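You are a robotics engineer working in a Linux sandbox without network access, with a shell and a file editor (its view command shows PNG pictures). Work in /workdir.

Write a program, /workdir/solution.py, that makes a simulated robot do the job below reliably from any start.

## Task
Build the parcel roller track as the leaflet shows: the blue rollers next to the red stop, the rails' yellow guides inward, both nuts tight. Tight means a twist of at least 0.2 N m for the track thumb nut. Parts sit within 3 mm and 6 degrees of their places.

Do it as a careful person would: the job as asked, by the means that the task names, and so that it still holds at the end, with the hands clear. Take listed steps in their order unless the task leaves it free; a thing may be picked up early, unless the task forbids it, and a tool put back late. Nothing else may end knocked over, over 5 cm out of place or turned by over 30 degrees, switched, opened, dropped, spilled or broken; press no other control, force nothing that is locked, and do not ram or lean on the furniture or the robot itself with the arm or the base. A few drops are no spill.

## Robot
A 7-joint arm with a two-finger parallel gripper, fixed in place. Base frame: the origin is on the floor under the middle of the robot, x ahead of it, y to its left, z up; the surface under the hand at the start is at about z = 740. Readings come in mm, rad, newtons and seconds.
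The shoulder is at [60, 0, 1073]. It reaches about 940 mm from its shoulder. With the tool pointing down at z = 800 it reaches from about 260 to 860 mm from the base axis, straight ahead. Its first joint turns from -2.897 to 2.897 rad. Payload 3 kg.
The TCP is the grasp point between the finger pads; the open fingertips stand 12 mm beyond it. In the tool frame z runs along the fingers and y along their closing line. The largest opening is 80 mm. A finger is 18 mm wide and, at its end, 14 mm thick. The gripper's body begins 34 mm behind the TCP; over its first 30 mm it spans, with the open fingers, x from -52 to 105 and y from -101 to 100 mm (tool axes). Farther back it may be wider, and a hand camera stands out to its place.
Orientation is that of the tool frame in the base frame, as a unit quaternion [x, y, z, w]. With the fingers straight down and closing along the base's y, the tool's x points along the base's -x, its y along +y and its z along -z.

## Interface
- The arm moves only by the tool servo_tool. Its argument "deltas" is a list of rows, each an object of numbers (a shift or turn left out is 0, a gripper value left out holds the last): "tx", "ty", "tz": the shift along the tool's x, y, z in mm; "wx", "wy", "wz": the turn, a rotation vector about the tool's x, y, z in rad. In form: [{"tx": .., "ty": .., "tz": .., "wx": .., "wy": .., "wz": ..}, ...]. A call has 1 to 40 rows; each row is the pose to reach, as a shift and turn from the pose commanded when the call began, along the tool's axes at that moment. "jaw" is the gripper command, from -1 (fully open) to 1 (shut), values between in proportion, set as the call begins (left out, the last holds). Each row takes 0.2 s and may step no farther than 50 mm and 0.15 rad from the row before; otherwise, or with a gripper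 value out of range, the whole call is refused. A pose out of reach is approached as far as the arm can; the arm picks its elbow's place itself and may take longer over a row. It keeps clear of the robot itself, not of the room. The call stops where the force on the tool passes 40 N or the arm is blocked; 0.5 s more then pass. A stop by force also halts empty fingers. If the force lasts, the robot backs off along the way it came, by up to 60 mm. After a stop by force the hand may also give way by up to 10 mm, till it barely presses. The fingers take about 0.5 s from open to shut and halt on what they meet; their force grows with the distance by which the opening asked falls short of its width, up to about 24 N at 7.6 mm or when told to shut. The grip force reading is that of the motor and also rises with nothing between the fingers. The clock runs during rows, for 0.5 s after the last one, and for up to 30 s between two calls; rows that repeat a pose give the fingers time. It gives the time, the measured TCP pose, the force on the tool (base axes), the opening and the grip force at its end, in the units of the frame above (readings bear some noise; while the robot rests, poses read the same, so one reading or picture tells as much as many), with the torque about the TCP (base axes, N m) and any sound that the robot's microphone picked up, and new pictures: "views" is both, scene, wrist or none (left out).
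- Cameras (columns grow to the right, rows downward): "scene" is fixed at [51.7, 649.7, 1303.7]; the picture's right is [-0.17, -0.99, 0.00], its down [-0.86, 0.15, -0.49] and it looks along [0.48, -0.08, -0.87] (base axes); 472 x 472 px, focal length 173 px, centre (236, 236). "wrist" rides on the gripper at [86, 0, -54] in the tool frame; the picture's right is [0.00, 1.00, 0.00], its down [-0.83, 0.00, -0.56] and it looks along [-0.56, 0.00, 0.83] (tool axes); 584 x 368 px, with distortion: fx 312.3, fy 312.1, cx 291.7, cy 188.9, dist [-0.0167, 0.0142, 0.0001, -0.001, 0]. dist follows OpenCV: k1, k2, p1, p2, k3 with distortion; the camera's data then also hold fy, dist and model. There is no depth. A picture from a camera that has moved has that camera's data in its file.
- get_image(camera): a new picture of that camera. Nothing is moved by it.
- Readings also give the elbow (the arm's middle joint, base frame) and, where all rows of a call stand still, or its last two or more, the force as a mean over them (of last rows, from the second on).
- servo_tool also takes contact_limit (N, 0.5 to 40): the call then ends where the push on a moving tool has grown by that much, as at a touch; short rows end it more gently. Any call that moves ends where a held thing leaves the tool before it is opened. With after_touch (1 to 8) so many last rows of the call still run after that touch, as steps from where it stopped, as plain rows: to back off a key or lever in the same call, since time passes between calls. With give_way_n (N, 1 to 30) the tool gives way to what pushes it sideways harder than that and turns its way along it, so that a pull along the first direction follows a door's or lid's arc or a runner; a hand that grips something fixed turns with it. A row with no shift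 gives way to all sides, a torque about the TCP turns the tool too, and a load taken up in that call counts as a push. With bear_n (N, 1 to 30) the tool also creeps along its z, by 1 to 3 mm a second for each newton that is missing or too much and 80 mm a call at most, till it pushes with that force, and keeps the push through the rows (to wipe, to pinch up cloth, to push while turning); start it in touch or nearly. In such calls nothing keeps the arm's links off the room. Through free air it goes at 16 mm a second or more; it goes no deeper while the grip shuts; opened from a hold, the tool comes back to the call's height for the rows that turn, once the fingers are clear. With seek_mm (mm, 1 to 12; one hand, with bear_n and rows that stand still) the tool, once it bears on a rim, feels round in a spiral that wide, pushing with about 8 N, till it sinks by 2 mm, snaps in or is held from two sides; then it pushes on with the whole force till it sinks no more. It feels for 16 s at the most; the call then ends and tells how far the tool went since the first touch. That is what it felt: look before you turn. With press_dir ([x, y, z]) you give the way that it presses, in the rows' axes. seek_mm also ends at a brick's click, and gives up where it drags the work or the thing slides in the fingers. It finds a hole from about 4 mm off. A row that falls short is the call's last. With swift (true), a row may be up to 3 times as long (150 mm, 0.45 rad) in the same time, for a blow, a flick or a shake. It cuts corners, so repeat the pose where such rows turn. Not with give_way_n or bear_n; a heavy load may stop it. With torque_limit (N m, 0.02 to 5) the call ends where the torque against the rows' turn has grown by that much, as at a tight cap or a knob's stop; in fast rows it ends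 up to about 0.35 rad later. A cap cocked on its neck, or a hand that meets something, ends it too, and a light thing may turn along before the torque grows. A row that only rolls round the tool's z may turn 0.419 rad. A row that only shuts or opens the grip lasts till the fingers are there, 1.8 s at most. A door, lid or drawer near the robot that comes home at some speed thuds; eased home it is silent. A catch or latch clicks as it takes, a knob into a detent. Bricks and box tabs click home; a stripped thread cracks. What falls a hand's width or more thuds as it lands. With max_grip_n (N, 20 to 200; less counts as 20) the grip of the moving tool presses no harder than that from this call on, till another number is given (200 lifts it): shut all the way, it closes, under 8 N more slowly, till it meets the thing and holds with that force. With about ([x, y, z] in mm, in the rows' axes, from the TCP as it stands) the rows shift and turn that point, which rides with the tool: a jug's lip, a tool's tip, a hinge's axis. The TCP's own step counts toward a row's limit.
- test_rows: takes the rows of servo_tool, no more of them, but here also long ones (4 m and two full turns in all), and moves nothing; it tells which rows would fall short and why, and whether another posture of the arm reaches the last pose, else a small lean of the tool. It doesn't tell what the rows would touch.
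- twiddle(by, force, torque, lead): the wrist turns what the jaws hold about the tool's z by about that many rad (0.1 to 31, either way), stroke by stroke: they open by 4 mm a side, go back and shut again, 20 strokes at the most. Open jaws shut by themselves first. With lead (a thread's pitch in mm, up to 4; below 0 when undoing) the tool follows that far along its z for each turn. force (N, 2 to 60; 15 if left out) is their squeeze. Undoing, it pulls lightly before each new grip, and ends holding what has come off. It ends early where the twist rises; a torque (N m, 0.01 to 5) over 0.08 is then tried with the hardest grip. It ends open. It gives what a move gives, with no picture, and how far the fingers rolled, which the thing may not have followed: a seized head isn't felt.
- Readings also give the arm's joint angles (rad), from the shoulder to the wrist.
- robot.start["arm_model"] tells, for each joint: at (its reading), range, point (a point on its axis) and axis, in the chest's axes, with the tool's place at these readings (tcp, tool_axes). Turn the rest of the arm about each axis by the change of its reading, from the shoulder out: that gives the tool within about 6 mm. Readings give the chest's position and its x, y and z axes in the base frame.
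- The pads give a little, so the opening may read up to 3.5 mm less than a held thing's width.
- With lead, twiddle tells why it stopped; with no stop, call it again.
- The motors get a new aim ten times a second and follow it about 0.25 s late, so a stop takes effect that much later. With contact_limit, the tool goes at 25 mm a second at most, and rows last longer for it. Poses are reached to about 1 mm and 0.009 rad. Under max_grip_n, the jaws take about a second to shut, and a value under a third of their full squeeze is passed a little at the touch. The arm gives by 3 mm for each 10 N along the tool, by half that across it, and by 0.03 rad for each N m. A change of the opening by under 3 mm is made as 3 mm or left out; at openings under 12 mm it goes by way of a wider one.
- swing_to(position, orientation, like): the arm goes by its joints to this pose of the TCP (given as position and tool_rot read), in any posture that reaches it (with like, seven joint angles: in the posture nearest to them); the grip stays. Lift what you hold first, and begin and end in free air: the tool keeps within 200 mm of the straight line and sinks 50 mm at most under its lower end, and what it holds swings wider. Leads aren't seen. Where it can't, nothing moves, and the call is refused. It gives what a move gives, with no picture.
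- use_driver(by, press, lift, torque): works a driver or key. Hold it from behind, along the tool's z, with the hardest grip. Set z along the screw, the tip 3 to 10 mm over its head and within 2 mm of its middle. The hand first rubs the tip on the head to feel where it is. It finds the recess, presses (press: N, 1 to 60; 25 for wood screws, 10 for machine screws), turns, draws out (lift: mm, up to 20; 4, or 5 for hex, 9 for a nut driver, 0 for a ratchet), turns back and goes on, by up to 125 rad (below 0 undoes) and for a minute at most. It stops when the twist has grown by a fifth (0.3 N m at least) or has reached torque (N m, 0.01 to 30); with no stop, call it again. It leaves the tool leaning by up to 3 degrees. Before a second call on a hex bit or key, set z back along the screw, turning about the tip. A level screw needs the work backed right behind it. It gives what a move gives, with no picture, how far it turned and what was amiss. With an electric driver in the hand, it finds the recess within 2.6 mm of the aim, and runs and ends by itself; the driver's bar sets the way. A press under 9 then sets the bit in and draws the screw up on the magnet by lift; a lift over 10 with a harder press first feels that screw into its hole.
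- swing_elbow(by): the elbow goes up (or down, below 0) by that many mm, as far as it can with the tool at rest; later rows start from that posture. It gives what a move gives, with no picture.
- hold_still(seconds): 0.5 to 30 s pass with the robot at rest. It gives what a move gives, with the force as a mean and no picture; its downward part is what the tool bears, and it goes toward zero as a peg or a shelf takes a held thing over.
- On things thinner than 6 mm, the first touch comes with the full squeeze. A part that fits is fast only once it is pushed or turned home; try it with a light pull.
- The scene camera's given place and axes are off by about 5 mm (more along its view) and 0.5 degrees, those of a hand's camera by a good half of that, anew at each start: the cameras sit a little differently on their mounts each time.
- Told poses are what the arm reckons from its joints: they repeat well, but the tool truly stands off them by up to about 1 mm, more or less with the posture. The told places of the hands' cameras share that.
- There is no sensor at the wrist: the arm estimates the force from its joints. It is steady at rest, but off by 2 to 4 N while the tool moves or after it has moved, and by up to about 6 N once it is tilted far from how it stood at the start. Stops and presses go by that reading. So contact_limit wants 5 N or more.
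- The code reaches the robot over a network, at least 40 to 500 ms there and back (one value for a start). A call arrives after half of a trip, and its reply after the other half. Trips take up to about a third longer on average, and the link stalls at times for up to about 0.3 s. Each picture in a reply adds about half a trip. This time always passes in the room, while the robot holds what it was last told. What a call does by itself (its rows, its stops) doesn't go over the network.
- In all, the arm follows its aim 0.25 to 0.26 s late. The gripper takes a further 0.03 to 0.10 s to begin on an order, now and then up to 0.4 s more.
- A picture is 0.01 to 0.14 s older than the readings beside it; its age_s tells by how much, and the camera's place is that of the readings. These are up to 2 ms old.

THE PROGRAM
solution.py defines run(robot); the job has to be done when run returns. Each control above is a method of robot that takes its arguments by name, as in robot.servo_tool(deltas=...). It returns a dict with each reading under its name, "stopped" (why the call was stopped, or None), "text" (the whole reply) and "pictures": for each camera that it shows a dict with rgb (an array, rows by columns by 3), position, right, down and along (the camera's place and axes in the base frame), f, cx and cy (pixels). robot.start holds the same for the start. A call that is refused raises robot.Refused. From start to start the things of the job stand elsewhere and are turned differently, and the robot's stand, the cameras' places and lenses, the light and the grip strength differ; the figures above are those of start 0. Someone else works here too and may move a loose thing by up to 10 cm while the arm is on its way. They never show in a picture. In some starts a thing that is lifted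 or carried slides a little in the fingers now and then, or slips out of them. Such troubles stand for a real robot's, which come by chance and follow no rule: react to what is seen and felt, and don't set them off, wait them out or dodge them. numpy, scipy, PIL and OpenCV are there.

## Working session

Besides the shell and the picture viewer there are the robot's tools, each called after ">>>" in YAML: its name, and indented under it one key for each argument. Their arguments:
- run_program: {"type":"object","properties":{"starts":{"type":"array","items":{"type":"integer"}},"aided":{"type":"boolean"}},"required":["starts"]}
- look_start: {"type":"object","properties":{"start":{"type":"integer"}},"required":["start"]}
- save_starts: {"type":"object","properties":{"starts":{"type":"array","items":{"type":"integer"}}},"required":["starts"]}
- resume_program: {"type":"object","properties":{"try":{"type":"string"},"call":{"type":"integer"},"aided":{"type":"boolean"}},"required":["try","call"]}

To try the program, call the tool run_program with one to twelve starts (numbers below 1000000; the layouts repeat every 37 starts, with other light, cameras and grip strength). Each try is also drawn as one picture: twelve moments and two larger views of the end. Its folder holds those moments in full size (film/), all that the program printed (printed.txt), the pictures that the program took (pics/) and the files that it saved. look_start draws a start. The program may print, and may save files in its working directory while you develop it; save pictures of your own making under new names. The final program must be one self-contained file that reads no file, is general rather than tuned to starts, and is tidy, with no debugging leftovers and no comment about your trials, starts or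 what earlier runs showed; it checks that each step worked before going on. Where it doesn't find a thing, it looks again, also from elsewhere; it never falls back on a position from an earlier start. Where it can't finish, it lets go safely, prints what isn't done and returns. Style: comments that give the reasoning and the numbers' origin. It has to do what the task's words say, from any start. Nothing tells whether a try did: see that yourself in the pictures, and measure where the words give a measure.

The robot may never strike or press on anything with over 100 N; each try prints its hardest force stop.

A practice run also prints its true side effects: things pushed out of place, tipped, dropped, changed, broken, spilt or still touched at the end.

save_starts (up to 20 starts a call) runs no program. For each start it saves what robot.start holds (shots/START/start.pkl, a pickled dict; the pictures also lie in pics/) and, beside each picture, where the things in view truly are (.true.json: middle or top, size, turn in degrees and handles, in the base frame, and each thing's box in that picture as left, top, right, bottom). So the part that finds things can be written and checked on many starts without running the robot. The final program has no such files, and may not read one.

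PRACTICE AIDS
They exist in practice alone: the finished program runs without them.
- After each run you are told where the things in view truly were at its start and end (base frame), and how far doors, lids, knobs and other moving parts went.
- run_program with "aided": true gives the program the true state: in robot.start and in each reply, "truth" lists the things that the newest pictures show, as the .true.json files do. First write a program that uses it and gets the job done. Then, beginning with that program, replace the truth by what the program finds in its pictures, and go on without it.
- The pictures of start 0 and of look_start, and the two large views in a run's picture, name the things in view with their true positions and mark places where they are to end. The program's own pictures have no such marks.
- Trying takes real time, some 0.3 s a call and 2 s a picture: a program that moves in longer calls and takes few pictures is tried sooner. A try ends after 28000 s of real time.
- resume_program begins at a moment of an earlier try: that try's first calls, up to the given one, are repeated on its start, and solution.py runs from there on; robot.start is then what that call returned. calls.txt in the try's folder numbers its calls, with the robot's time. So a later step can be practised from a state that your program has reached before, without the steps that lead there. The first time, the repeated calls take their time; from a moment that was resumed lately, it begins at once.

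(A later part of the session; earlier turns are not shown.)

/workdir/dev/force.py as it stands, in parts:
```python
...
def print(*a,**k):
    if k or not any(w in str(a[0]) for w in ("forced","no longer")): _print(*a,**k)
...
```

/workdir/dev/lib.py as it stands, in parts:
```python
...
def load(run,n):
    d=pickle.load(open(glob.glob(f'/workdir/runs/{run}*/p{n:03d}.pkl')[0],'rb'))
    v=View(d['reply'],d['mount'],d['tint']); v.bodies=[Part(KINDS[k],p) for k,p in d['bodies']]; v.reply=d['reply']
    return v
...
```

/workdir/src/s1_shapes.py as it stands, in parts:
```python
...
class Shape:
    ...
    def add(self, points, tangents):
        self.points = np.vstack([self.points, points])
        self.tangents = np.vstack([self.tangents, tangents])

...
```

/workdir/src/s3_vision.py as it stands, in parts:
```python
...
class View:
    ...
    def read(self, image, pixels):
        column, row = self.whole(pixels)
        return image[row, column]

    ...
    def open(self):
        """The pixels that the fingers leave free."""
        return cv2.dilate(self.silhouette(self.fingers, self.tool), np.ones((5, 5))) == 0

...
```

```bash
cd /workdir; cat src/s2_parts.py; cat dev/lib.py dev/plan.py dev/ev.py dev/mk.py
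```

```text
# ---------------------------------------------------------------- the kit and the hand
# All sizes are measured from pictures of the parts, to about 0.2 mm.

TABLE = 740.0
WALL_TOP = 30.0                           # heights above the table
BOSS_TOP = 42.0
STATIONS = (-100, -50, 0, 50, 100)        # of the pockets, along the frame
POCKET_Y, PIN_Y, PIN_X, SOCKET_X = 64.0, 80.0, 125.0, 129.5


def frame_shape():
    """x points to the end with the socket; the wall with the label is the one at -y."""
    shape = Shape(5)
    shape.solid((-140.2, 140.2), (-88, 88), (0, 6))
    for side in (-1, 1):
        wall = (side * 53.4, side * 88)
        shape.solid((-140.2, 140.2), wall, (0, WALL_TOP))
        shape.rectangle((-140.2, 140.2), wall, WALL_TOP)
        shape.line((-140.2, wall[0], 6), (140.2, wall[0], 6))
        for x in STATIONS:
            shape.hollow((x - 11.2, x + 11.2), (side * POCKET_Y - 7.2, side * POCKET_Y + 7.2), (20, WALL_TOP))
        for x, top in ((-PIN_X, 53), (0, 58), (PIN_X, 53)):
            shape.drums.append((np.array([x, side * PIN_Y, (WALL_TOP + BOSS_TOP) / 2]), 6, 6))
            shape.drums.append((np.array([x, side * PIN_Y, (BOSS_TOP + top) / 2]), 3, (top - BOSS_TOP) / 2))
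    shape.solid((SOCKET_X - 10.4, SOCKET_X + 10.4), (-34.5, 34.5), (0, 28))
    shape.rectangle((SOCKET_X - 10.4, SOCKET_X + 10.4), (-34.5, 34.5), 28)
    shape.hollow((SOCKET_X - 8.4, SOCKET_X + 8.4), (-31.4, 31.4), (6, 28))
    return shape


def block_shape():
    """20 x 12 x 22 with a chamfered slot for the axle."""
    shape = Shape(1.6)
    shape.chamfer(10, 6, (1.2, 0), 1.2)
    shape.solid((-10, 10), (-6, 6), (1.2, 14))
    profile = [(10, 1.2), (10, 22), (5.25, 22), (3.35, 19), (3.35, 14)]
    profile += [(-x, z) for x, z in reversed(profile)]
    for x, z in profile[1:-1]:
        shape.line((x, -6, z), (x, 6, z))
    for side in (-1, 1):
        shape.path([(x, side * 6, z) for x, z in profile])
        shape.solid((side * 3.35, side * 10), (-6, 6), (1.2, 19))
        shape.solid((side * 5.25, side * 10), (-6, 6), (1.2, 22))
    return shape


def roller_shape():
    """The origin is its middle and z its axis."""
    shape = Shape(3)
    for radius, half in ((13, 48.1), (12.7, 50.1), (2.9, 68.8)):      # tube, black end caps, axle
        shape.drum(radius, (-half, half))
    return shape


def stop_shape():
    """Only the chamfers tell its foot from its top and its sides."""
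    shape = Shape(2)
    shape.chamfer(7, 30, (1.6, 0), 1.6)
    shape.solid((-7, 7), (-30, 30), (1.6, 61.4))
    shape.chamfer(7, 30, (61.4, 62.2), 1.6)
    for x, y in product((-7, 7), (-30, 30)):
        shape.line((x, y, 1.6), (x, y, 61.4))
    return shape


def rail_shape():
    """The origin is under the middle hole; the yellow guide stands on the plate's edge at -y."""
    shape = Shape(4)
    shape.solid((-135, 135), (-25, 9), (0, 4))
    shape.solid((-135, 135), (-25, -21.1), (0, 21.6))
    shape.rectangle((-135, 135), (-21.1, 9), 4)
    shape.rectangle((-135, 135), (-25, -21.1), 21.6)
    # The plate's rim mirrors what is round it. Its lower edges are set in, so that they count only from below.
    shape.rectangle((-134.5, 134.5), (-24.5, 8.5), 0)
    for x, y in product((-135, 135), (-25, -21.1)):
        shape.line((x, y, 4), (x, y, 21.6))
    for x, z in product((-PIN_X, 0, PIN_X), (0, 4)):
        shape.circle(np.array([x, 0, z]), 3.6)
    return shape


def nut_shape():
    shape = Shape(2)
    shape.drum(8.9, (0, 20.7))
    shape.drum(13.7, (20.7, 30.6))
    return shape


def leaflet_shape():
    """An A3 board; y runs up it and z points out of its face."""
    shape = Shape(8)
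    shape.solid((-210, 210), (-3, 297), (-5, 0))
    shape.rectangle((-210, 210), (0, 297), 0)
    return shape


def finger_shape(opening, margin=0.0):
    """Both fingers in the tool frame: 18 wide and 14 thick at the pads, then flaring to 27."""
    shape = Shape(4)
    for side in (-1, 1):
        for inner, outer, z in ((0, 14, (-6, 12)), (8, 19, (-12, -6)), (11, 24, (-18, -12)), (13, 27, (-34, -18))):
            shape.solid((-9 - margin, 9 + margin),
                        side * (opening / 2 + np.array([inner - margin, outer + margin])),
                        (z[0], z[1] + margin))
    return shape


def pad_shape():
    """The borders of the black pads on the fully open fingers, in the tool frame."""
    shape = Shape(0.5)
    for side in (-1, 1):
        shape.line((9, side * 49.2, -5), (9, side * 49.2, 7))
        shape.line((7, side * 48.2, -6), (-7, side * 48.2, -6))
        shape.line((7.5, side * 41, 10.5), (7.5, side * 48, 10.5))
    return shape


@cache
def hand_shape(opening):
    shape = finger_shape(opening)
    shape.solid((-21, 21), (-100, 100), (-46, -36))           # the palm: it touches things 37 behind the TCP
    shape.solid((-32, 32), (-104, 104), (-130, -46))
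    shape.solid((-53, -28), (-19, 19), (-82, -43))            # a box on one side
    shape.solid((28, 111), (-20, 20), (-100, -45))            # the camera on the other
    shape.drum(55, (-300, -100))                              # the wrist
    return shape


UPRIGHT = np.eye(3)
LEVEL = turn(X * 90 * DEG)                # a part's z lies level and its y points up


class Kind:
    """What all parts of one sort have in common."""

    def __init__(self, name, shape, colour, core, slack, period, axis=Z, stance=UPRIGHT, raised=0.0):
        self.name, self.shape, self.colour = name, shape, colour
        self.core = np.array(list(product(*core)), float)   # inner points: they bear its colour in any view
        self.middle = self.core.mean(0)
        self.radius = np.linalg.norm(shape.skin - self.middle, axis=1).max()
        self.slack = slack                # how finely it is searched for
        self.period = period              # the turn about the upright after which it looks the same
        self.axis = axis                  # the one about which a turn changes its looks the least
        self.stance = stance              # its axes as it is laid out ...
        self.raised = raised              # ... and how far above the table

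    def height(self, axes):
        """How high its middle is over its lowest point when it is turned this way."""
        return -((self.shape.corners - self.middle) @ axes[2]).min()

    def pose(self, middle, axes):
        return pose_of(middle - axes @ self.middle, axes)


FRAME = Kind("frame", frame_shape(), "green", [(-110, -75, -25, 25, 75, 110), (-62, 0, 62), (3,)], 6, 2 * np.pi)
LEAFLET = Kind("leaflet", leaflet_shape(), "paper", [(-195, -10, 10, 195), (15, 55, 95, 135), (-1,)], 8, 2 * np.pi,
               stance=turn(X * 60 * DEG))
BLOCK = Kind("block", block_shape(), "cream", [(-7, 7), (-3, 3), (5, 11, 18)], 1.5, np.pi, axis=Y)
ROLLERS = STEEL, BLUE = [Kind(f"{colour} roller", roller_shape(), colour, [(-5, 5), (-5, 5), (-36, -12, 12, 36)],
                              3, np.pi, stance=LEVEL, raised=6.1)         # they lie on a board
                         for colour in ("steel", "blue")]
STOP = Kind("stop", stop_shape(), "red", [(-3, 3), (-23, 23), (9, 32, 55)], 2.5, np.pi, axis=X)
RAIL = Kind("rail", rail_shape(), "yellow", [range(-120, 121, 30), (-23,), (18,)], 3, 2 * np.pi, axis=X)
NUT = Kind("nut", nut_shape(), "black", [(-4, 4), (-4, 4), (6, 16, 26)], 1.5, 0)


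import pickle,glob,os,sys
from scipy.optimize import least_squares
_src=''.join(open(f).read() for f in sorted(glob.glob('/workdir/src/s*.py')))
exec(compile(_src,'solution','exec'))
def overlay(v,items,sc=2,crop=None):
    im=cv2.resize(v.rgb[:,:,::-1].astype('u1'),None,fx=sc,fy=sc,interpolation=cv2.INTER_CUBIC)
    for sh,po in items:
        _,px,n=v.outline(sh,po)
        if not len(px): continue
        off=v.edges_near(px,n,1.0)
        for u,o in zip((px+0.5)*sc-0.5,off):
            cv2.circle(im,(int(round(u[0])),int(round(u[1]))),1 if sc>2 else 0,(0,255,0) if abs(o)<0.8 else (255,0,255),-1)
    if crop is not None:
        c=((v.project(np.array(crop[0],float))+0.5)*sc).astype(int); h=crop[1]
        im=cv2.copyMakeBorder(im,h,h,h,h,0); c=np.clip(c,0,[im.shape[1]-2*h,im.shape[0]-2*h]); im=im[c[1]:c[1]+2*h,c[0]:c[0]+2*h]
    return im
def grid(ims,cols,out='/workdir/tmp/m.png'):
    ims=list(ims)
    while len(ims)%cols: ims.append(np.zeros_like(ims[0]))
    cv2.imwrite(out,np.vstack([np.hstack(ims[i:i+cols]) for i in range(0,len(ims),cols)]))
KINDS={k.name:k for k in (FRAME,BLOCK,STEEL,BLUE,STOP,RAIL,NUT,LEAFLET)}
def load(run,n):
    d=pickle.load(open(glob.glob(f'/workdir/runs/{run}*/p{n:03d}.pkl')[0],'rb'))
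    v=View(d['reply'],d['mount'],d['tint']); v.bodies=[Part(KINDS[k],p) for k,p in d['bodies']]; v.reply=d['reply']
    return v
import time
def note(*a): pass
def f2(x): return np.array2string(np.array(x,float),precision=2,suppress_small=True,max_line_width=200).replace('\n','')
def hunt(run,ns,kind,near=None,top=6,show=True,doubt=0):
    vs=[load(run,n) for n in ns]; bodies=vs[-1].bodies; fr=bodies[0]
    for v in vs: v.screens=[(b.shape,b.pose) for b in bodies]
    if near is None: near=vs[1].land(vs[1].centre[None],TABLE+20)[0]
    t=time.time(); f=search_fallen(vs,kind,bodies,near,doubt); print(fallen_guesses.n,'starts',round(time.time()-t,1),'s')
    for p in f+[None]+sorted(search_fallen.tried,key=lambda p:-p.score)[:top]:
        print('--' if p is None else ' '.join([f2(apply(inverse(fr.pose),p.middle)),'up',f2(p.pose[2,:3]),f2([p.score]),f2(np.array(getattr(p,'info',[[0]]))[:,0]),str([len(v.outline(p.shape,p.pose)[0]) for v in vs])]))
    if show:
        p=(f+sorted(search_fallen.tried,key=lambda p:-p.score)+[None])[0]
        sc=4 if kind.radius<30 else 2 if kind.radius<80 else 1.2
        grid([overlay(v,[(p.shape,p.pose)] if p else [],sc,(p.middle if p else near,200)) for v in vs],len(vs))
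    return vs,f
# offline bench for the planner: bench_at(run, n) rebuilds the state at picture n
exec(open('/workdir/dev/lib.py').read())
class FakeRobot:
    start=pickle.load(open('/workdir/shots/1/start.pkl','rb'))
    def test_rows(s,deltas): return dict(text='')
def bench_at(run,n):
    arm=Arm(FakeRobot()); seats=leaflet_steps(); b=Bench(arm,seats)
    cache_file=f'/workdir/tmp/bare_{run}.pkl'
    v=load(run,n); b.mount,b.tint=v.pose@np.eye(4),v.tint; arm.reply=v.reply
    if os.path.exists(cache_file): b.bare,b.tabletop=pickle.load(open(cache_file,'rb'))
    else:
        for k in range(6,40):
            w=load(run,k)
            if w.tint is None: continue
            b.review(w)
            if not b.tabletop.any() and sum(x.kind not in (FRAME,LEAFLET) for x in w.bodies)>=20:
                things=np.vstack([apply(x.pose,x.shape.corners) for x in w.bodies if x.kind is not LEAFLET])
                outline=cv2.convexHull(np.array(cells(things),np.int32)[::-1].T.copy())
                b.tabletop|=cv2.dilate(cv2.fillConvexPoly(np.zeros(GRID.shape[:2]),outline,1),np.ones((9,9)))>0
        pickle.dump((b.bare,b.tabletop),open(cache_file,'wb'))
    for p in v.bodies:
        if p.kind is FRAME: b.frame=p
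        elif p.kind is LEAFLET: b.leaflet=p
        elif not any(s.kind is p.kind and not s.part and s.admit(p,b.frame) for s in seats): b.loose.append(p)
    return b
def draw_map(b,extra=(),out='/workdir/tmp/m.png'):
    im=np.zeros((400,400,3),np.uint8); im[b.bare]=(70,70,70); im[b.bare&b.tabletop]=(130,130,130); im[~b.bare&b.tabletop]=(0,0,90)
    r=b.relief(); im[r>TABLE]=np.clip((r[r>TABLE,None]-TABLE)*3+60,0,255)*np.array([0.3,1,0.3])
    for pts,c in extra: im[cells(np.atleast_2d(pts))]=c
    reach=np.linalg.norm((GRID-b.arm.shoulder)[...,:2],axis=2); im[np.abs(reach%200-100)>97.5]//=2
    return cv2.resize(im[150:380,150:400][::-1,::-1],None,fx=3,fy=3,interpolation=cv2.INTER_NEAREST)
# compact events of a log: ev.py RUN [filter-regex on seat name] [max events per seat]
import re,sys,glob
for f in sorted(glob.glob(f'/workdir/runs/{sys.argv[1]}*/log.txt')) or [sys.argv[1]]:
    print('==',f.split('/')[-2]); seat=None; ev=[]; pic=0; lim=int(sys.argv[3]) if len(sys.argv)>3 else 12
    def flush():
        if seat and any(e[0]!='P' for e in ev) or len(ev)>1:
            if len(sys.argv)<3 or re.search(sys.argv[2],seat): print(seat+':',' '.join(ev[:lim]),f'..+{len(ev)-lim}' if len(ev)>lim else '')
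    def iv(s): return ','.join(str(round(float(x))) for x in s.split())
    for l in open(f):
        m=re.findall(r'\[p(\d+)\]',l); pic=m[-1] if m else pic; l=re.sub(r'\[p\d+\]','',l).rstrip()
        if m:=re.match(r'((block|steel|blue|red|far|near).*?) [\d.]+ \d+$',l): flush(); seat=m[1].replace(' in the','').replace(' wall','').replace(' at',''); ev=[]
        elif not seat: pass
        elif m:=re.match(r'  DROP .*\[(.*)\]',l): ev.append(f'DROP({iv(m[1])})')
        elif m:=re.match(r'  new (\w+).*?\[(.*?)\] up \[(.*?)\] ([\d.]+)',l): ev.append(f'p{pic}:{m[1]}({iv(m[2])})^'+','.join(f'{float(x):.1f}'.replace('-0.0','0').replace('.0','').replace('0.','.') for x in m[3].split())+f'@{m[4][1:]}')
        elif m:=re.match(r'  plan cost ([\d.]+) \[(.*?)\] -> \[(.*?)\] width (\d+) leans \((.*?)\)',l): ev.append(f'P{float(m[1]):.0f}w{m[4]}L{m[5].replace(" ","/")}' + (f'>{iv(m[3])}' if float(m[3].split()[2])<19 or float(m[3].split()[2])>47 or abs(float(m[3].split()[0]))>131 else ''))
        elif m:=re.match(r'  hunt .* (\d+) \[',l):
            if int(m[1]) in (1,2,8): ev.append('h'+m[1])
        elif m:=re.match(r'  gone (\w+)',l): ev.append(f'p{pic}:gone-'+m[1])
        elif m:=re.match(r'  TROUBLE (.*)',l): ev.append('T:'+m[1].split()[-1])
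        elif 'GAVEUP' in l: ev.insert(0,'**GAVEUP**')
        elif 'fall short' in l: ev.append('x')
        elif 'frame again' in l: ev.append('FA')
    flush()
import sys,glob,pickle
src=''.join(open(f).read() for f in sorted(glob.glob('/workdir/src/s*.py')))
for f in sys.argv[1:]:
    src+='\n'+open(f).read()
if 'MOUNTS' in src: src+='\nMOUNTS=%r\n'%pickle.dumps({k:v.tolist() for k,v in pickle.load(open('/workdir/tmp/mounts.pkl','rb')).items()})
src=src.replace('pickle.loads(MOUNTS)[0]','np.array(pickle.loads(MOUNTS)[0])')
open('/workdir/solution.py','w').write(src.rstrip()+'\n')
```

```bash
cd /workdir; python dev/mk.py dev/devlog.py; cat dev/devlog.py; ls runs | tail -15; grep -n "SHORT\|stop:" runs/026_start35/log.txt | head -12 | cut -c1-260; head -20 runs/026_start35/log.txt | cut -c1-220
```

```text
import time, pickle
def _fmt(x):
    if isinstance(x,np.ndarray): return '['+' '.join(f'{v:.2f}' for v in x.ravel())+']'
    if isinstance(x,(float,np.floating)): return f'{x:.2f}'
    if isinstance(x,(list,tuple)): return '('+' '.join(map(_fmt,x))+')'
    return str(x)
_log=open('log.txt','w')
def note(*a): print(*map(_fmt,a),file=_log,flush=True)
_view=Bench.view; _n=[0]
def _saving(self):
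    r=dict(self.arm.reply); _n[0]+=1
    pickle.dump(dict(reply=r,mount=self.mount,tint=self.tint,bodies=[(b.kind.name,b.pose) for b in self.bodies()]),open(f'p{_n[0]:03d}.pkl','wb'))
    _log.write(f'[p{_n[0]}]')
    return _view(self)
Bench.view=_saving
025_start21
025_start22
025_start23
026_start11
026_start24
026_start25
026_start26
026_start27
026_start28
026_start30
026_start31
026_start32
026_start33
026_start34
026_start35
1:[p1][p2]   stop:  (out of reach, approached as far as the arm can: row 11 (row 11: the arm would meet the robot's body; short by 24.0 mm an)
2:   SHORT [-199.51 342.76 1030.00] [-67.11 -23.34 -0.70] 9.55 [2.78 -0.56 -0.73 2.63 -0.49 0.86 0.37]
63:   stop:  (out of reach, approached as far as the arm can: row 1 (row 1: joint 1 at its end (1 is at the shoulder); short by 5.0 mm)
64:   SHORT [766.20 279.66 800.02] [-0.40 1.06 -4.98] 0.55 [2.86 -1.66 -1.59 1.10 -1.64 1.51 -0.71]
75:   stop:  (out of reach, approached as far as the arm can: row 1 (row 1: joint 1 at its end (1 is at the shoulder); short by 6.0 mm)
76:   SHORT [766.32 280.63 800.04] [0.62 1.03 -5.06] 0.34 [2.85 -1.68 -1.57 1.11 -1.67 1.52 -0.71]
85:   stop:  (out of reach, approached as far as the arm can: row 21 (row 21: joint 1 at its end (1 is at the shoulder); short by 13.0)
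86:   SHORT [763.27 280.38 807.61] [7.27 10.08 -21.29] 0.82 [2.86 -1.60 -1.61 1.07 -1.51 1.59 0.84]
95:   stop:  (out of reach, approached as far as the arm can: row 19 (row 19: joint 1 at its end (1 is at the shoulder); short by 10.0)
96:   SHORT [762.57 280.40 806.61] [6.67 7.90 -20.59] 0.51 [2.86 -1.62 -1.59 1.09 -1.54 1.59 0.85]
199:   stop:  (out of reach, approached as far as the arm can: row 1 (row 1: joint 1, 2 at its end (1 is at the shoulder); short by 32.)
200:   SHORT [506.75 457.84 781.10] [-1.15 4.34 -29.80] 0.60 [2.85 -1.72 -1.59 1.77 -1.72 1.58 -0.28]
[p1][p2]   stop:  (out of reach, approached as far as the arm can: row 11 (row 11: the arm would meet the robot's body; short by 24.0 mm an)
   SHORT [-199.51 342.76 1030.00] [-67.11 -23.34 -0.70] 9.55 [2.78 -0.56 -0.73 2.63 -0.49 0.86 0.37]
[p3][p4]frame? [699.92 181.44 743.00] 0.55 ((0.55 1.00 0.01 1.00))
[p5][p6][p7][p8]calibrated [84.11 -3.03 -53.22] (0.89 0.76) [698.86 182.39 742.68] -92.11
[p9]leaflet (([-79.37 514.16 2.42] 0.79) ([-82.77 126.64 2.42] 0.70))
[p10]  new block [406.44 -56.81 8.65] up [0.00 0.00 1.00] 0.99 ((0.99 1.00 0.00 1.00))
  new block [177.12 -53.71 8.65] up [0.00 0.00 1.00] 0.88 ((0.88 1.00 0.00 0.89))
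  new stop [321.28 -37.84 29.32] up [0.00 0.00 1.00] 0.82 ((0.82 1.00 0.00 1.00))
  new nut [237.19 -9.76 13.32] up [0.00 0.00 1.00] 0.95 ((0.95 1.00 0.09 1.00))
  new nut [198.82 95.84 13.32] up [0.00 0.00 1.00] 0.92 ((0.92 1.00 0.01 1.00))
[p11]  new block [226.25 -221.63 8.65] up [0.00 0.00 1.00] 0.98 ((0.98 1.00 0.00 1.00))
  new block [344.24 -232.90 8.65] up [0.00 0.00 1.00] 0.93 ((0.93 1.00 0.00 1.00))
  new block [99.52 -117.56 8.65] up [0.00 0.00 1.00] 0.93 ((0.93 1.00 0.00 1.00))
  new block [238.24 -169.92 8.65] up [0.00 0.00 1.00] 0.84 ((0.84 1.00 0.00 1.00))
  new block [165.34 -219.64 8.65] up [0.00 0.00 1.00] 0.82 ((0.82 1.00 0.00 1.00))
  new block [166.16 -169.68 8.65] up [0.00 0.00 1.00] 0.81 ((0.81 1.00 0.00 1.00))
  new block [318.67 -127.43 8.65] up [0.00 0.00 1.00] 0.80 ((0.80 1.00 0.00 1.00))
  new block [299.57 -75.77 8.65] up [0.00 0.00 1.00] 0.80 ((0.80 1.00 0.00 1.00))
  new rail [-3.22 -188.76 15.32] up [0.00 0.00 1.00] 0.81 ((0.94 1.00 0.00 0.59))
[p12]  new rail [58.77 -291.54 15.32] up [0.00 0.00 1.00] 0.98 ((0.98 1.00 0.00 1.00))
```

```bash
cd /workdir; python - <<'E'
import pickle
d=pickle.load(open('shots/1/start.pkl','rb'))
import pprint
pprint.pprint(d['arm_model']); print({k:v for k,v in d.items() if k not in('pictures','arm_model','text')})
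import glob,numpy as np
for s in range(37):
    try: d=pickle.load(open(f'shots/{s}/start.pkl','rb'))
    except Exception as e: print(s,'none'); continue
    p=np.array(d['position']); sh=np.add(d["chest position"], d["arm_model"]["point"][1])
    import json
    t=json.load(open(glob.glob(f'shots/{s}/pics/*scene*.true.json')[0])) if glob.glob(f'shots/{s}/pics/*scene*.true.json') else None
    things=t if isinstance(t,list) else t.get('things',t) if t else []
    bs=[]
    for th in things:
        c=th.get('middle') or th.get('top')
        if c: bs.append((round(np.degrees(np.arctan2(c[1]-sh[1],c[0]-sh[0]))),round(np.hypot(c[1]-sh[1],c[0]-sh[0])),th.get('name')))
    bs.sort()
    fr=[b for b in bs if 'frame' in str(b[2])]
    print(s,sh.round(),round(np.degrees(np.arctan2(p[1]-sh[1],p[0]-sh[0]))),fr[:1],bs[:1],bs[-1:],min(b[1] for b in bs) if bs else '')
E
```

```text
{'at': [0.43651, -0.29653, 0.00838, 2.3452, 0.00314, 1.09397, 0.44296],
 'axis': [[0.0, 0.0, 1.0],
          [-0.4227, 0.9063, 0.0],
          [-0.2649, -0.1236, 0.9563],
          [-0.4299, 0.9029, -0.0024],
          [0.8022, 0.3808, -0.4598],
          [-0.4286, 0.9035, 0.0004],
          [-0.001, -0.0001, -1.0]],
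 'point': [[60.0, 0.0, 0.0],
           [60.0, 0.0, 0.0],
           [-23.7, -39.0, 302.2],
           [47.5, -5.1, 326.3],
           [389.7, 157.6, 223.0],
           [389.7, 157.6, 223.0],
           [469.1, 195.3, 115.9]],
 'range': [[-2.86234, 2.86234],
           [-1.72788, 1.72788],
           [-2.86234, 2.86234],
           [0.10472, 3.03687],
           [-2.86234, 2.86234],
           [-0.57596, 3.12414],
           [-3.64774, 2.07694]],
 'slides': [False, False, False, False, False, False, False],
 'tcp': [469.0, 195.3, 15.9],
 'tool_axes': [[-1.0, 0.0001, 0.001],
               [0.0, 1.0, -0.0001],
               [-0.001, -0.0001, -1.0]]}
{'stopped': None, 'time_s': 0.0, 'position': [469.0, 195.2, 1089.0], 'tool_rot': [0.0, 1.0, 0.0, -0.001], 'contact_force': [0.0, 0.0, 0.0], 'moment': [0.0, 0.0, 0.0], 'width': 79.9, 'grasp_force': 0.1, 'joint angles': [0.436, -0.297, 0.009, 2.346, 0.003, 1.094, 0.443], 'elbow': [48.1, -5.1, 1398.8], 'chest position': [-0.1, 0.1, 1073.0], 'chest axes': [[1.0, 0.0, 0.0], [0.0, 1.0, 0.0], [0.0, 0.0, 1.0]]}
0 [  60.    0. 1073.] 53 [] [] [] 
1 [  60.    0. 1073.] 25 [] [] [] 
2 [  60.    0. 1073.] 63 [] [] [] 
3 [  60.    0. 1073.] 70 [] [] [] 
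4 [  60.    0. 1073.] 58 [] [] [] 
5 [  60.    0. 1073.] 13 [] [] [] 
6 [  60.    0. 1073.] 57 [] [] [] 
7 [  60.    0. 1073.] 65 [] [] [] 
8 [  60.    0. 1073.] 25 [] [] [] 
9 [  60.   -0. 1073.] 100 [] [] [] 
10 [  60.    0. 1073.] 106 [] [] [] 
11 [  60.    0. 1073.] 50 [] [] [] 
12 [  60.    0. 1073.] 91 [] [] [] 
13 [  60.    0. 1073.] 75 [] [] [] 
14 [  60.    0. 1073.] 15 [] [] [] 
15 [  60.   -0. 1073.] 83 [] [] [] 
16 [  60.    0. 1073.] -33 [] [] [] 
17 [  60.    0. 1073.] 99 [] [] [] 
18 [  60.    0. 1073.] 18 [] [] [] 
19 [  60.    0. 1073.] 67 [] [] [] 
20 [  60.    0. 1073.] 107 [] [] [] 
21 [  60.    0. 1073.] 97 [] [] [] 
22 [  60.   -0. 1073.] 74 [] [] [] 
23 [  60.    0. 1073.] 50 [] [] [] 
24 [  60.    0. 1073.] 55 [] [] [] 
25 [  60.    0. 1073.] 68 [] [] [] 
26 [  60.    0. 1073.] 87 [] [] [] 
27 [  60.    0. 1073.] 98 [] [] [] 
28 [  60.    0. 1073.] 26 [] [] [] 
29 [  60.   -0. 1073.] -23 [] [] [] 
30 [  60.    0. 1073.] 50 [] [] [] 
31 [  60.   -0. 1073.] 55 [] [] [] 
32 [  60.    0. 1073.] 101 [] [] [] 
33 [  60.   -0. 1073.] 47 [] [] [] 
34 [  60.    0. 1073.] 75 [] [] [] 
35 [  60.   -0. 1073.] 57 [] [] [] 
36 [  60.    0. 1073.] 63 [] [] [] 
```

```bash
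cd /workdir; ls shots/1 shots/1/pics; python - <<'E'
import json,glob
print(open(glob.glob('shots/1/pics/*scene*.true.json')[0]).read()[:600] if glob.glob('shots/1/pics/*scene*.true.json') else glob.glob('shots/1/**/*true*',recursive=True))
E
python - <<'E'
import pickle,glob,numpy as np
# joint angles across all saved pictures of the last runs: drift of q3
for run in sorted(glob.glob('/workdir/runs/02[3-6]_*')):
    qs=[];
    for f in sorted(glob.glob(run+'/p*.pkl')):
        r=pickle.load(open(f,'rb'))['reply']; p=np.array(r['position'])-(60,0,0)
        qs.append([*r['joint angles'],np.arctan2(p[1],p[0]),np.hypot(p[0],p[1]),r['elbow'][2]])
    if not qs: continue
    qs=np.array(qs); b=np.degrees(qs[:,7])
    print(run[-14:],len(qs),'q1max %.2f'%qs[:,0].max(),'q3 %.2f %.2f last %.2f'%(qs[:,2].min(),qs[:,2].max(),qs[-1,2]),'bear %.0f %.0f'%(b.min(),b.max()),'rmin %.0f'%qs[:,8].min(),'elbow min %.0f'%qs[:,9].min())
E
```

```text
shots/1:
pics
start.pkl

shots/1/pics:
000_scene.json
000_scene.png
000_scene.true.json
000_wrist.json
000_wrist.png
000_wrist.true.json
{"time_s": 0.0, "things": [{"name": "track frame", "centre": [355.0, 606.0, 769.0], "size": [284.0, 178.0, 58.0], "yaw": -59.0, "tilt": 0, "foot_top_z": [740.0, 798.0], "box": [204, 277, 256, 318]}, {"name": "bearing block", "centre": [342.0, 328.0, 751.0], "size": [20.0, 12.0, 22.0], "yaw": -40.0, "tilt": 0, "foot_top_z": [740.0, 762.0], "box": [220, 329, 226, 336]}, {"name": "bearing block", "centre": [511.0, 256.0, 751.0], "size": [20.0, 12.0, 22.0], "yaw": -70.0, "tilt": 0, "foot_top_z": [740.0, 762.0], "box": [261, 341, 266, 349]}, {"name": "bearing block", "centre": [391.0, 358.0, 751.0]
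uns/023_start0 125 q1max 1.84 q3 -0.80 0.76 last 0.04 bear 24 88 rmin 327 elbow min 1122
uns/023_start1 87 q1max 1.38 q3 -0.20 0.98 last 0.27 bear 26 91 rmin 383 elbow min 1100
uns/023_start4 86 q1max 1.59 q3 -0.37 0.65 last 0.10 bear 29 96 rmin 342 elbow min 1139
uns/023_start6 297 q1max 1.77 q3 -0.60 0.94 last 0.52 bear 18 104 rmin 356 elbow min 1133
ns/024_start12 289 q1max 2.00 q3 -1.14 1.40 last -0.61 bear 31 96 rmin 341 elbow min 1127
ns/024_start13 197 q1max 1.94 q3 -1.06 1.14 last -0.63 bear 25 97 rmin 366 elbow min 1144
ns/024_start14 251 q1max 0.83 q3 -0.01 2.55 last 2.30 bear 15 93 rmin 334 elbow min 1050
ns/024_start15 208 q1max 1.80 q3 -0.97 1.04 last 0.48 bear 32 91 rmin 371 elbow min 1094
ns/024_start16 296 q1max 1.07 q3 -1.17 0.75 last -0.62 bear -33 45 rmin 312 elbow min 1120
ns/024_start17 109 q1max 2.63 q3 -1.16 0.39 last -0.03 bear 28 116 rmin 325 elbow min 1163
uns/024_start8 187 q1max 1.70 q3 -0.96 1.34 last -0.58 bear 25 97 rmin 351 elbow min 1112
uns/024_start9 201 q1max 2.86 q3 -1.09 0.43 last -0.61 bear 25 118 rmin 323 elbow min 1138
ns/025_start11 148 q1max 2.50 q3 -1.42 1.19 last -0.71 bear 25 88 rmin 310 elbow min 1121
ns/025_start17 88 q1max 2.64 q3 -1.01 0.39 last -0.31 bear 30 116 rmin 325 elbow min 1058
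ns/025_start18 94 q1max 1.07 q3 -0.03 1.09 last 0.73 bear 18 97 rmin 370 elbow min 1117
ns/025_start19 178 q1max 1.82 q3 -0.89 0.93 last 0.42 bear 25 93 rmin 369 elbow min 1108
ns/025_start20 130 q1max 2.82 q3 -1.01 0.46 last 0.31 bear 25 118 rmin 370 elbow min 1106
ns/025_start21 91 q1max 1.81 q3 -0.37 0.61 last 0.06 bear 31 97 rmin 328 elbow min 1122
ns/025_start22 182 q1max 1.88 q3 -1.12 0.48 last -0.46 bear 19 101 rmin 388 elbow min 1041
ns/025_start23 110 q1max 1.13 q3 -0.06 1.09 last 0.47 bear 29 91 rmin 362 elbow min 1086
ns/026_start11 289 q1max 2.85 q3 -2.07 0.71 last 0.30 bear 16 99 rmin 296 elbow min 1048
ns/026_start24 145 q1max 1.50 q3 -0.53 0.73 last 0.18 bear 26 94 rmin 349 elbow min 1103
ns/026_start25 154 q1max 1.48 q3 -0.48 0.66 last 0.43 bear 28 94 rmin 382 elbow min 1131
ns/026_start26 203 q1max 1.87 q3 -0.80 0.67 last 0.38 bear 27 93 rmin 341 elbow min 1136
ns/026_start27 150 q1max 2.84 q3 -1.74 0.62 last 0.27 bear 27 118 rmin 371 elbow min 1064
ns/026_start28 114 q1max 1.14 q3 -0.10 0.90 last 0.31 bear 26 93 rmin 396 elbow min 1108
ns/026_start30 187 q1max 1.72 q3 -0.52 0.80 last 0.51 bear 31 95 rmin 354 elbow min 1133
ns/026_start31 227 q1max 1.70 q3 -0.45 0.94 last 0.24 bear 14 110 rmin 364 elbow min 1130
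ns/026_start32 321 q1max 2.87 q3 -2.17 0.38 last -1.83 bear 16 118 rmin 304 elbow min 1119
ns/026_start33 196 q1max 2.34 q3 -1.05 0.71 last 0.09 bear 25 95 rmin 349 elbow min 1139
ns/026_start34 137 q1max 1.96 q3 -0.89 0.57 last 0.48 bear 26 92 rmin 383 elbow min 1120
ns/026_start35 235 q1max 2.86 q3 -2.35 0.09 last -1.77 bear -21 118 rmin 356 elbow min 1024
```

```bash
cd /workdir; for s in 30 33; do grep -n "hover\|gone" runs/026_start$s/log.txt | tail -8 | cut -c1-200; done; python dev/ev.py 026_start32 "rail" 40 | cut -c1-1500;  python dev/ev.py 026_start11 "steel" 30 | cut -c1-1500
```

```text
345:[p156]  hover [0.00 0.00 0.00] 0 ()
351:[p160]  hover [0.00 0.00 0.00] 0 ()
357:[p164]  hover [0.00 0.00 0.00] 0 ()
363:[p168]  hover [0.00 0.00 0.00] 0 ()
369:[p172]  hover [0.00 0.00 0.00] 0 ()
375:[p176]  hover [0.00 0.00 0.00] 0 ()
381:[p180]  hover [0.00 0.00 0.00] 0 ()
387:[p184]  hover [0.00 0.00 0.00] 0 ()
358:[p162]  hover [0.00 0.00 0.00] 0 ()
364:[p166]  hover [0.00 0.00 0.00] 0 ()
370:[p170]  hover [0.00 0.00 0.00] 0 ()
377:[p177]  hover [0.00 0.00 0.00] 0 ()
383:[p181]  hover [0.00 0.00 0.00] 0 ()
389:[p185]  hover [0.00 0.00 0.00] 0 ()
395:[p189]  hover [0.00 0.00 0.00] 0 ()
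401:[p193]  hover [0.00 0.00 0.00] 0 ()
== 026_start32
far rail: P2w4L5/5 DROP(0,57,99) p98:rail(-1,57,60)^0,0,1@.85 
near rail: **GAVEUP** P5w4L5/5 DROP(-9,-183,81) h1 h2 h8 h1 h2 h8 p210:rail(14,-180,65)^.1,-.5,.9@.70 P6w4L29/5 x P6w4L30/0 x P6w4L29/5 x P6w4L30/0 x P7w4L29/5 x P7w4L29/5 x P7w4L30/0 x P7w4L30/0 x P7w4L30/10 x P7w4L30/10 x P7w4L30/10 x P7w4L30/10 x P11w4L30/10>225,-105,0 x P11w4L31/15>202,-138,0 x P12w4L31/15>225,-105,0 x ..+680
== 026_start11
steel roller -100: **GAVEUP** DROP(-299,14,52) h1 h8 h1 h2 h8 
```

```bash
cd /workdir; cat src/s3_vision.py | sed -n 1,250p
```

```text
# ---------------------------------------------------------------- pictures

ANY = (-9, 9)
COLOURS = {                               # ranges of View.tones, about twice as wide as the parts' own
    "green": [(-0.35, 0.25), (-9, -0.25), ANY, ANY],
    "cream": [(0.04, 0.25), (-0.12, 0.12), (-1.1, 9), ANY],
    "paper": [(0.025, 0.15), (-0.05, 0.12), (-0.8, 9), ANY],
    "steel": [(-0.2, 0.15), (-0.2, 0.15), ANY, (0.04, 9)],
    "blue": [(-9, -0.45), (-9, 0), ANY, ANY],
    "red": [(0.2, 1.0), (0.65, 9), ANY, ANY],
    "yellow": [(0.5, 9), (0.05, 0.45), ANY, ANY],
    "black": [(-0.25, 0.15), (-0.2, 0.15), (-9, -0.65), ANY],
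    "table": [(-0.06, 0.04), (-0.1, 0.06), (-1.0, 0.35), ANY],
}


def tool_pose(reply):
    return pose_of(reply["position"], Rotation.from_quat(reply["tool_rot"]).as_matrix())


def told_mount(reply):
    """The hand camera's pose in the tool frame, as the robot tells it."""
    picture = reply["pictures"]["wrist"]
    axes = Rotation.from_matrix(np.array([picture["right"], picture["down"], picture["along"]]).T)
    return inverse(tool_pose(reply)) @ pose_of(picture["position"], axes.as_matrix())


class View:
    """One picture of the hand camera, with the camera's pose and the bodies known to be in the way."""

    def __init__(self, reply, mount, tint=None):
        picture = reply["pictures"]["wrist"]
        self.rgb = np.asarray(picture["rgb"], np.float32)
        self.tool = tool_pose(reply)
        self.pose = self.tool @ mount     # from the tool's pose, so that the arm's own error cancels
        self.focal = np.array([picture["f"], picture.get("fy", picture["f"])])
        self.centre = np.array([picture["cx"], picture["cy"]])
        self.lens = np.array(picture.get("dist", np.zeros(5)), float)
        self.fingers = finger_shape(reply["width"], margin=1.0)
        self.tint = tint                  # the table's warmth and redness, once they are known
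        self.maps = {}
        self.screens = []                 # (shape, pose) of other bodies that may hide things

    @property
    def eye(self):
        return self.pose[:3, 3]

    def project(self, points):
        """Pixels of points in the base frame; what is behind the camera lands far outside."""
        seen = (points - self.eye) @ self.pose[:3, :3]
        depth = np.maximum(seen[..., 2], 1e-3)
        x, y = np.clip(seen[..., 0] / depth, -2, 2), np.clip(seen[..., 1] / depth, -2, 2)
        k1, k2, p1, p2, k3 = self.lens
        r2 = x * x + y * y
        gain = 1 + r2 * (k1 + r2 * (k2 + r2 * k3))
        bent = np.stack([x * gain + 2 * p1 * x * y + p2 * (r2 + 2 * x * x),
                         y * gain + 2 * p2 * x * y + p1 * (r2 + 2 * y * y)], axis=-1)
        return bent * self.focal + self.centre

    def rays(self, pixels):
        matrix = np.array([[self.focal[0], 0, self.centre[0]], [0, self.focal[1], self.centre[1]], [0, 0, 1]])
        flat = cv2.undistortPoints(np.asarray(pixels, float).reshape(-1, 1, 2), matrix, self.lens).reshape(-1, 2)
        return np.c_[flat, np.ones(len(flat))] @ self.pose[:3, :3].T

    def land(self, pixels, height):
        """Where the pixels' rays meet the level plane at this height."""
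        rays = self.rays(pixels)
        return self.eye + rays * ((height - self.eye[2]) / np.minimum(rays[:, 2], -1e-3))[:, None]

    def inside(self, pixels, border=4):
        rows, columns = self.rgb.shape[:2]
        return ((pixels > border) & (pixels < np.array([columns, rows]) - 1 - border)).all(-1)

    def whole(self, pixels):
        """The columns and the rows of the picture's pixels nearest to those given."""
        rows, columns = self.rgb.shape[:2]
        return np.moveaxis(np.clip(np.rint(pixels), 0, [columns - 1, rows - 1]).astype(int), -1, 0)

    def read(self, image, pixels):
        column, row = self.whole(pixels)
        return image[row, column]

    def shows(self, points):
        """Which points are in the picture and behind neither the fingers nor a known body."""
        shown = self.inside(self.project(points))
        for shape, pose in [(self.fingers, self.tool)] + self.screens:
            back = inverse(pose)
            shown &= ~shape.hides(apply(back, points), apply(back, self.eye))
        return shown

    def outline(self, shape, pose):
        """A shape's edge points that show (own coordinates), their pixels and the edges' normals there."""
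        points, tangents = shape.outline(pose, self.eye)
        if pose is not self.tool:         # the pads are not behind the fingers
            shown = self.shows(apply(pose, points))
            points, tangents = points[shown], tangents[shown]
        pixels = self.project(apply(pose, points))
        along = unit(self.project(apply(pose, points + 0.2 * tangents)) - pixels)
        return points, pixels, np.c_[-along[:, 1], along[:, 0]]

    @cached_property
    def channels(self):
        """Brightness and two colour differences. The cream blocks differ from the grey table
        by only 8 % in blue, but colour has little grain, so that difference counts double."""
        red, green, blue = np.moveaxis(self.rgb, 2, 0)
        return np.dstack([(red + green + blue) / 3, red + green - 2 * blue, (red - green) / 2])

    @cached_property
    def grain(self):
        """The usual slope of the channels per pixel: most of a picture is plain, so this is its noise."""
        slopes = gaussian_filter1d(cv2.blur(self.channels, (1, 3)), 0.6, axis=1, order=1)
        return float(np.percentile(np.linalg.norm(slopes, axis=2), 45))

    def least_slope(self, brightness):
        """What counts as an edge: well over the grain, and steeper than a soft shadow's 1 % per pixel."""
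        return 2 * self.grain + 0.012 * brightness

    @cached_property
    def tones(self):
        """Warmth, redness and brightness as logarithms, counted from the table's, and local contrast."""
        red, green, blue = np.moveaxis(np.log(cv2.GaussianBlur(self.rgb, (0, 0), 1.0) + 4), 2, 0)
        tones = np.dstack([(red + green) / 2 - blue, red - green, (red + green + blue) / 3])
        if self.tint is not None:
            table = (np.abs(tones[..., :2] - self.tint) < 0.025).all(2)
            tones -= np.median(tones[table], axis=0) if table.mean() > 0.03 else (*self.tint, np.log(140))
        bright = tones[..., 2]
        contrast = np.sqrt(np.abs(cv2.blur(bright ** 2, (11, 11)) - cv2.blur(bright, (11, 11)) ** 2))
        return np.dstack([tones, contrast])

    def coloured(self, colour):
        if colour not in self.maps:
            low, high = np.array(COLOURS[colour]).T
            self.maps[colour] = ((self.tones > low) & (self.tones < high)).all(2)
        return self.maps[colour]

    def silhouette(self, shape, pose):
        mask = np.zeros(self.rgb.shape[:2], np.uint8)
        for corners in shape.hulls:
            pixels = self.project(apply(pose, corners))
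            cv2.fillConvexPoly(mask, cv2.convexHull(np.rint(pixels).astype(np.int32)), 1)
        return mask

    @cached_property
    def open(self):
        """The pixels that the fingers leave free."""
        return cv2.dilate(self.silhouette(self.fingers, self.tool), np.ones((5, 5))) == 0

    @cached_property
    def ridges(self):
        """For eight directions of the normal, how clearly each pixel is such an edge (0 to 1)."""
        smooth = cv2.GaussianBlur(self.channels, (0, 0), 0.8)
        dx, dy = (cv2.Sobel(smooth, cv2.CV_32F, *order, scale=1 / 8) for order in ((1, 0), (0, 1)))
        angle = 0.5 * np.arctan2(2 * (dx * dy).sum(2), (dx * dx - dy * dy).sum(2))
        slope = np.sqrt((dx * dx + dy * dy).sum(2))
        grid = np.dstack(np.meshgrid(*map(np.arange, slope.shape[::-1]))).astype(np.float32)
        across = np.dstack([np.cos(angle), np.sin(angle)])
        crest = np.all([slope >= cv2.remap(slope, grid + k * across, None, cv2.INTER_LINEAR) for k in (-1, 1)], 0)
        strength = crest * np.clip(slope / self.least_slope(smooth[..., 0]) - 0.6, 0, 1)
        return [strength * np.maximum(np.cos(2 * (angle - k * np.pi / 8)), 0) ** 2 for k in range(8)]

    def edge_map(self, radius):
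        """The ridges spread over so many pixels, weakening with distance; 0.4 where nothing can be seen."""
        if radius not in self.maps:
            spread = [np.mean([cv2.dilate(ridge.astype(np.float32), np.ones((2 * r + 1, 2 * r + 1)))
                               for r in (radius - 1, radius)], axis=0) for ridge in self.ridges]
            self.maps[radius] = np.where(self.open, np.array(spread), 0.4)
            self.maps[radius][:, [0, -1]] = self.maps[radius][:, :, [0, -1]] = 0.4
        return self.maps[radius]

    def edges_near(self, pixels, normals, reach):
        """For each pixel, how far along its normal the clearest edge within reach lies (nan: none)."""
        steps = np.arange(-np.ceil(2 * reach) - 5, np.ceil(2 * reach) + 6) / 2
        along = np.c_[normals[:, 1], -normals[:, 0]]
        spots = (pixels[:, None, None] + steps[None, :, None, None] * normals[:, None, None]
                 + np.arange(-1, 2)[None, None, :, None] * along[:, None, None])
        spots = spots.reshape(len(pixels), -1, 2).astype(np.float32)
        strip = cv2.remap(self.channels, spots, None, cv2.INTER_CUBIC, borderMode=cv2.BORDER_REPLICATE)
        profile = strip.reshape(len(pixels), len(steps), 3, 3).mean(2)
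        slope = 2 * np.linalg.norm(gaussian_filter1d(profile, 1.2, axis=1, order=1, mode="nearest"), axis=2)
        before, here, after = slope[:, 4:-6], slope[:, 5:-5], slope[:, 6:-4]
        steps = steps[5:-5]
        floor = self.least_slope(profile[:, :, 0].mean(1, keepdims=True))
        peaks = np.where((here >= before) & (here > after) & (here > floor), np.sqrt(here), 0)
        best = (peaks * np.exp(-0.5 * (steps / reach) ** 2)).argmax(1)
        pick = np.arange(len(pixels)), best
        bend = np.minimum(before[pick] - 2 * here[pick] + after[pick], -1e-6)
        offsets = steps[best] + 0.25 * (before[pick] - after[pick]) / bend
        return np.where(peaks[pick] > 0, offsets, np.nan)

    def match(self, shape, pose, reach):
        """Pairs a shape's edge points with edges in the picture: points, edge pixels, normals."""
        points, pixels, normals = self.outline(shape, pose)
        if len(points) == 0:
            return points, pixels, normals
        offsets = self.edges_near(pixels, normals, reach)
        found = np.isfinite(offsets)
        return points[found], (pixels + offsets[:, None] * normals)[found], normals[found]

    def support(self, shape, pose, within=0.8):
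        """The share of a shape's shown edge points that lie within so many pixels of an edge, and their number.
        Points of a rare direction count more, or two long parallel lines would pass for a roller."""
        _, pixels, normals = self.outline(shape, pose)
        if len(pixels) == 0:
            return 0.0, 0
        alike = (np.abs(normals @ normals.T) > np.cos(20 * DEG)).sum(1)
        met = np.abs(self.edges_near(pixels, normals, within / 0.8)) < within
        return float(np.average(met, weights=alike ** -0.6)), len(pixels)


def misfit(view, pairs, pose):
    """How far, in pixels, each paired point lies from its edge."""
    points, pixels, normals = pairs
    return ((view.project(apply(pose, points)) - pixels) * normals).sum(1)


def solve(residuals, x, spread, reach):
    """One robust least-squares step from x, each unknown drawn lightly to zero on the scale of its
    spread. Pairs that miss by over half the reach count ever less."""
    now = residuals(x)
    slopes = np.array([residuals(x + 1e-3 * nudge) - now for nudge in np.diag(spread)]).T / 1e-3
    step, pull = np.zeros(len(x)), 0.1 * np.eye(len(x))
    for _ in range(8):
        weighted = slopes.T / (1 + ((now + slopes @ step) / (reach / 2)) ** 2)
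        step = -np.linalg.solve(weighted @ slopes + pull, weighted @ now + pull @ (x / spread))
    return x + step * spread


def fit(views, shape, guess, spread, pivot, axes=np.eye(3), reaches=(4, 3, 2, 1.5, 1, 1)):
    """Moves a shape until its edges lie on the pictures'. spread tells for three shifts along the axes
    and three turns about a point of the shape how far off the guess may be; zero holds that one fixed."""
    spread = np.array(spread, float)
    free = spread > 0

    def moved(x):
        twist = np.zeros(6)
        twist[free] = x
        return nudged(guess @ pose_of(pivot), twist, axes) @ pose_of(-pivot)

    x = np.zeros(free.sum())
    for reach in reaches:
        pairs = [view.match(shape, moved(x), reach) for view in views]
        x = solve(lambda x: np.concatenate([misfit(*each, moved(x)) for each in zip(views, pairs)]),
                  x, spread[free], reach)
    return moved(x)
```

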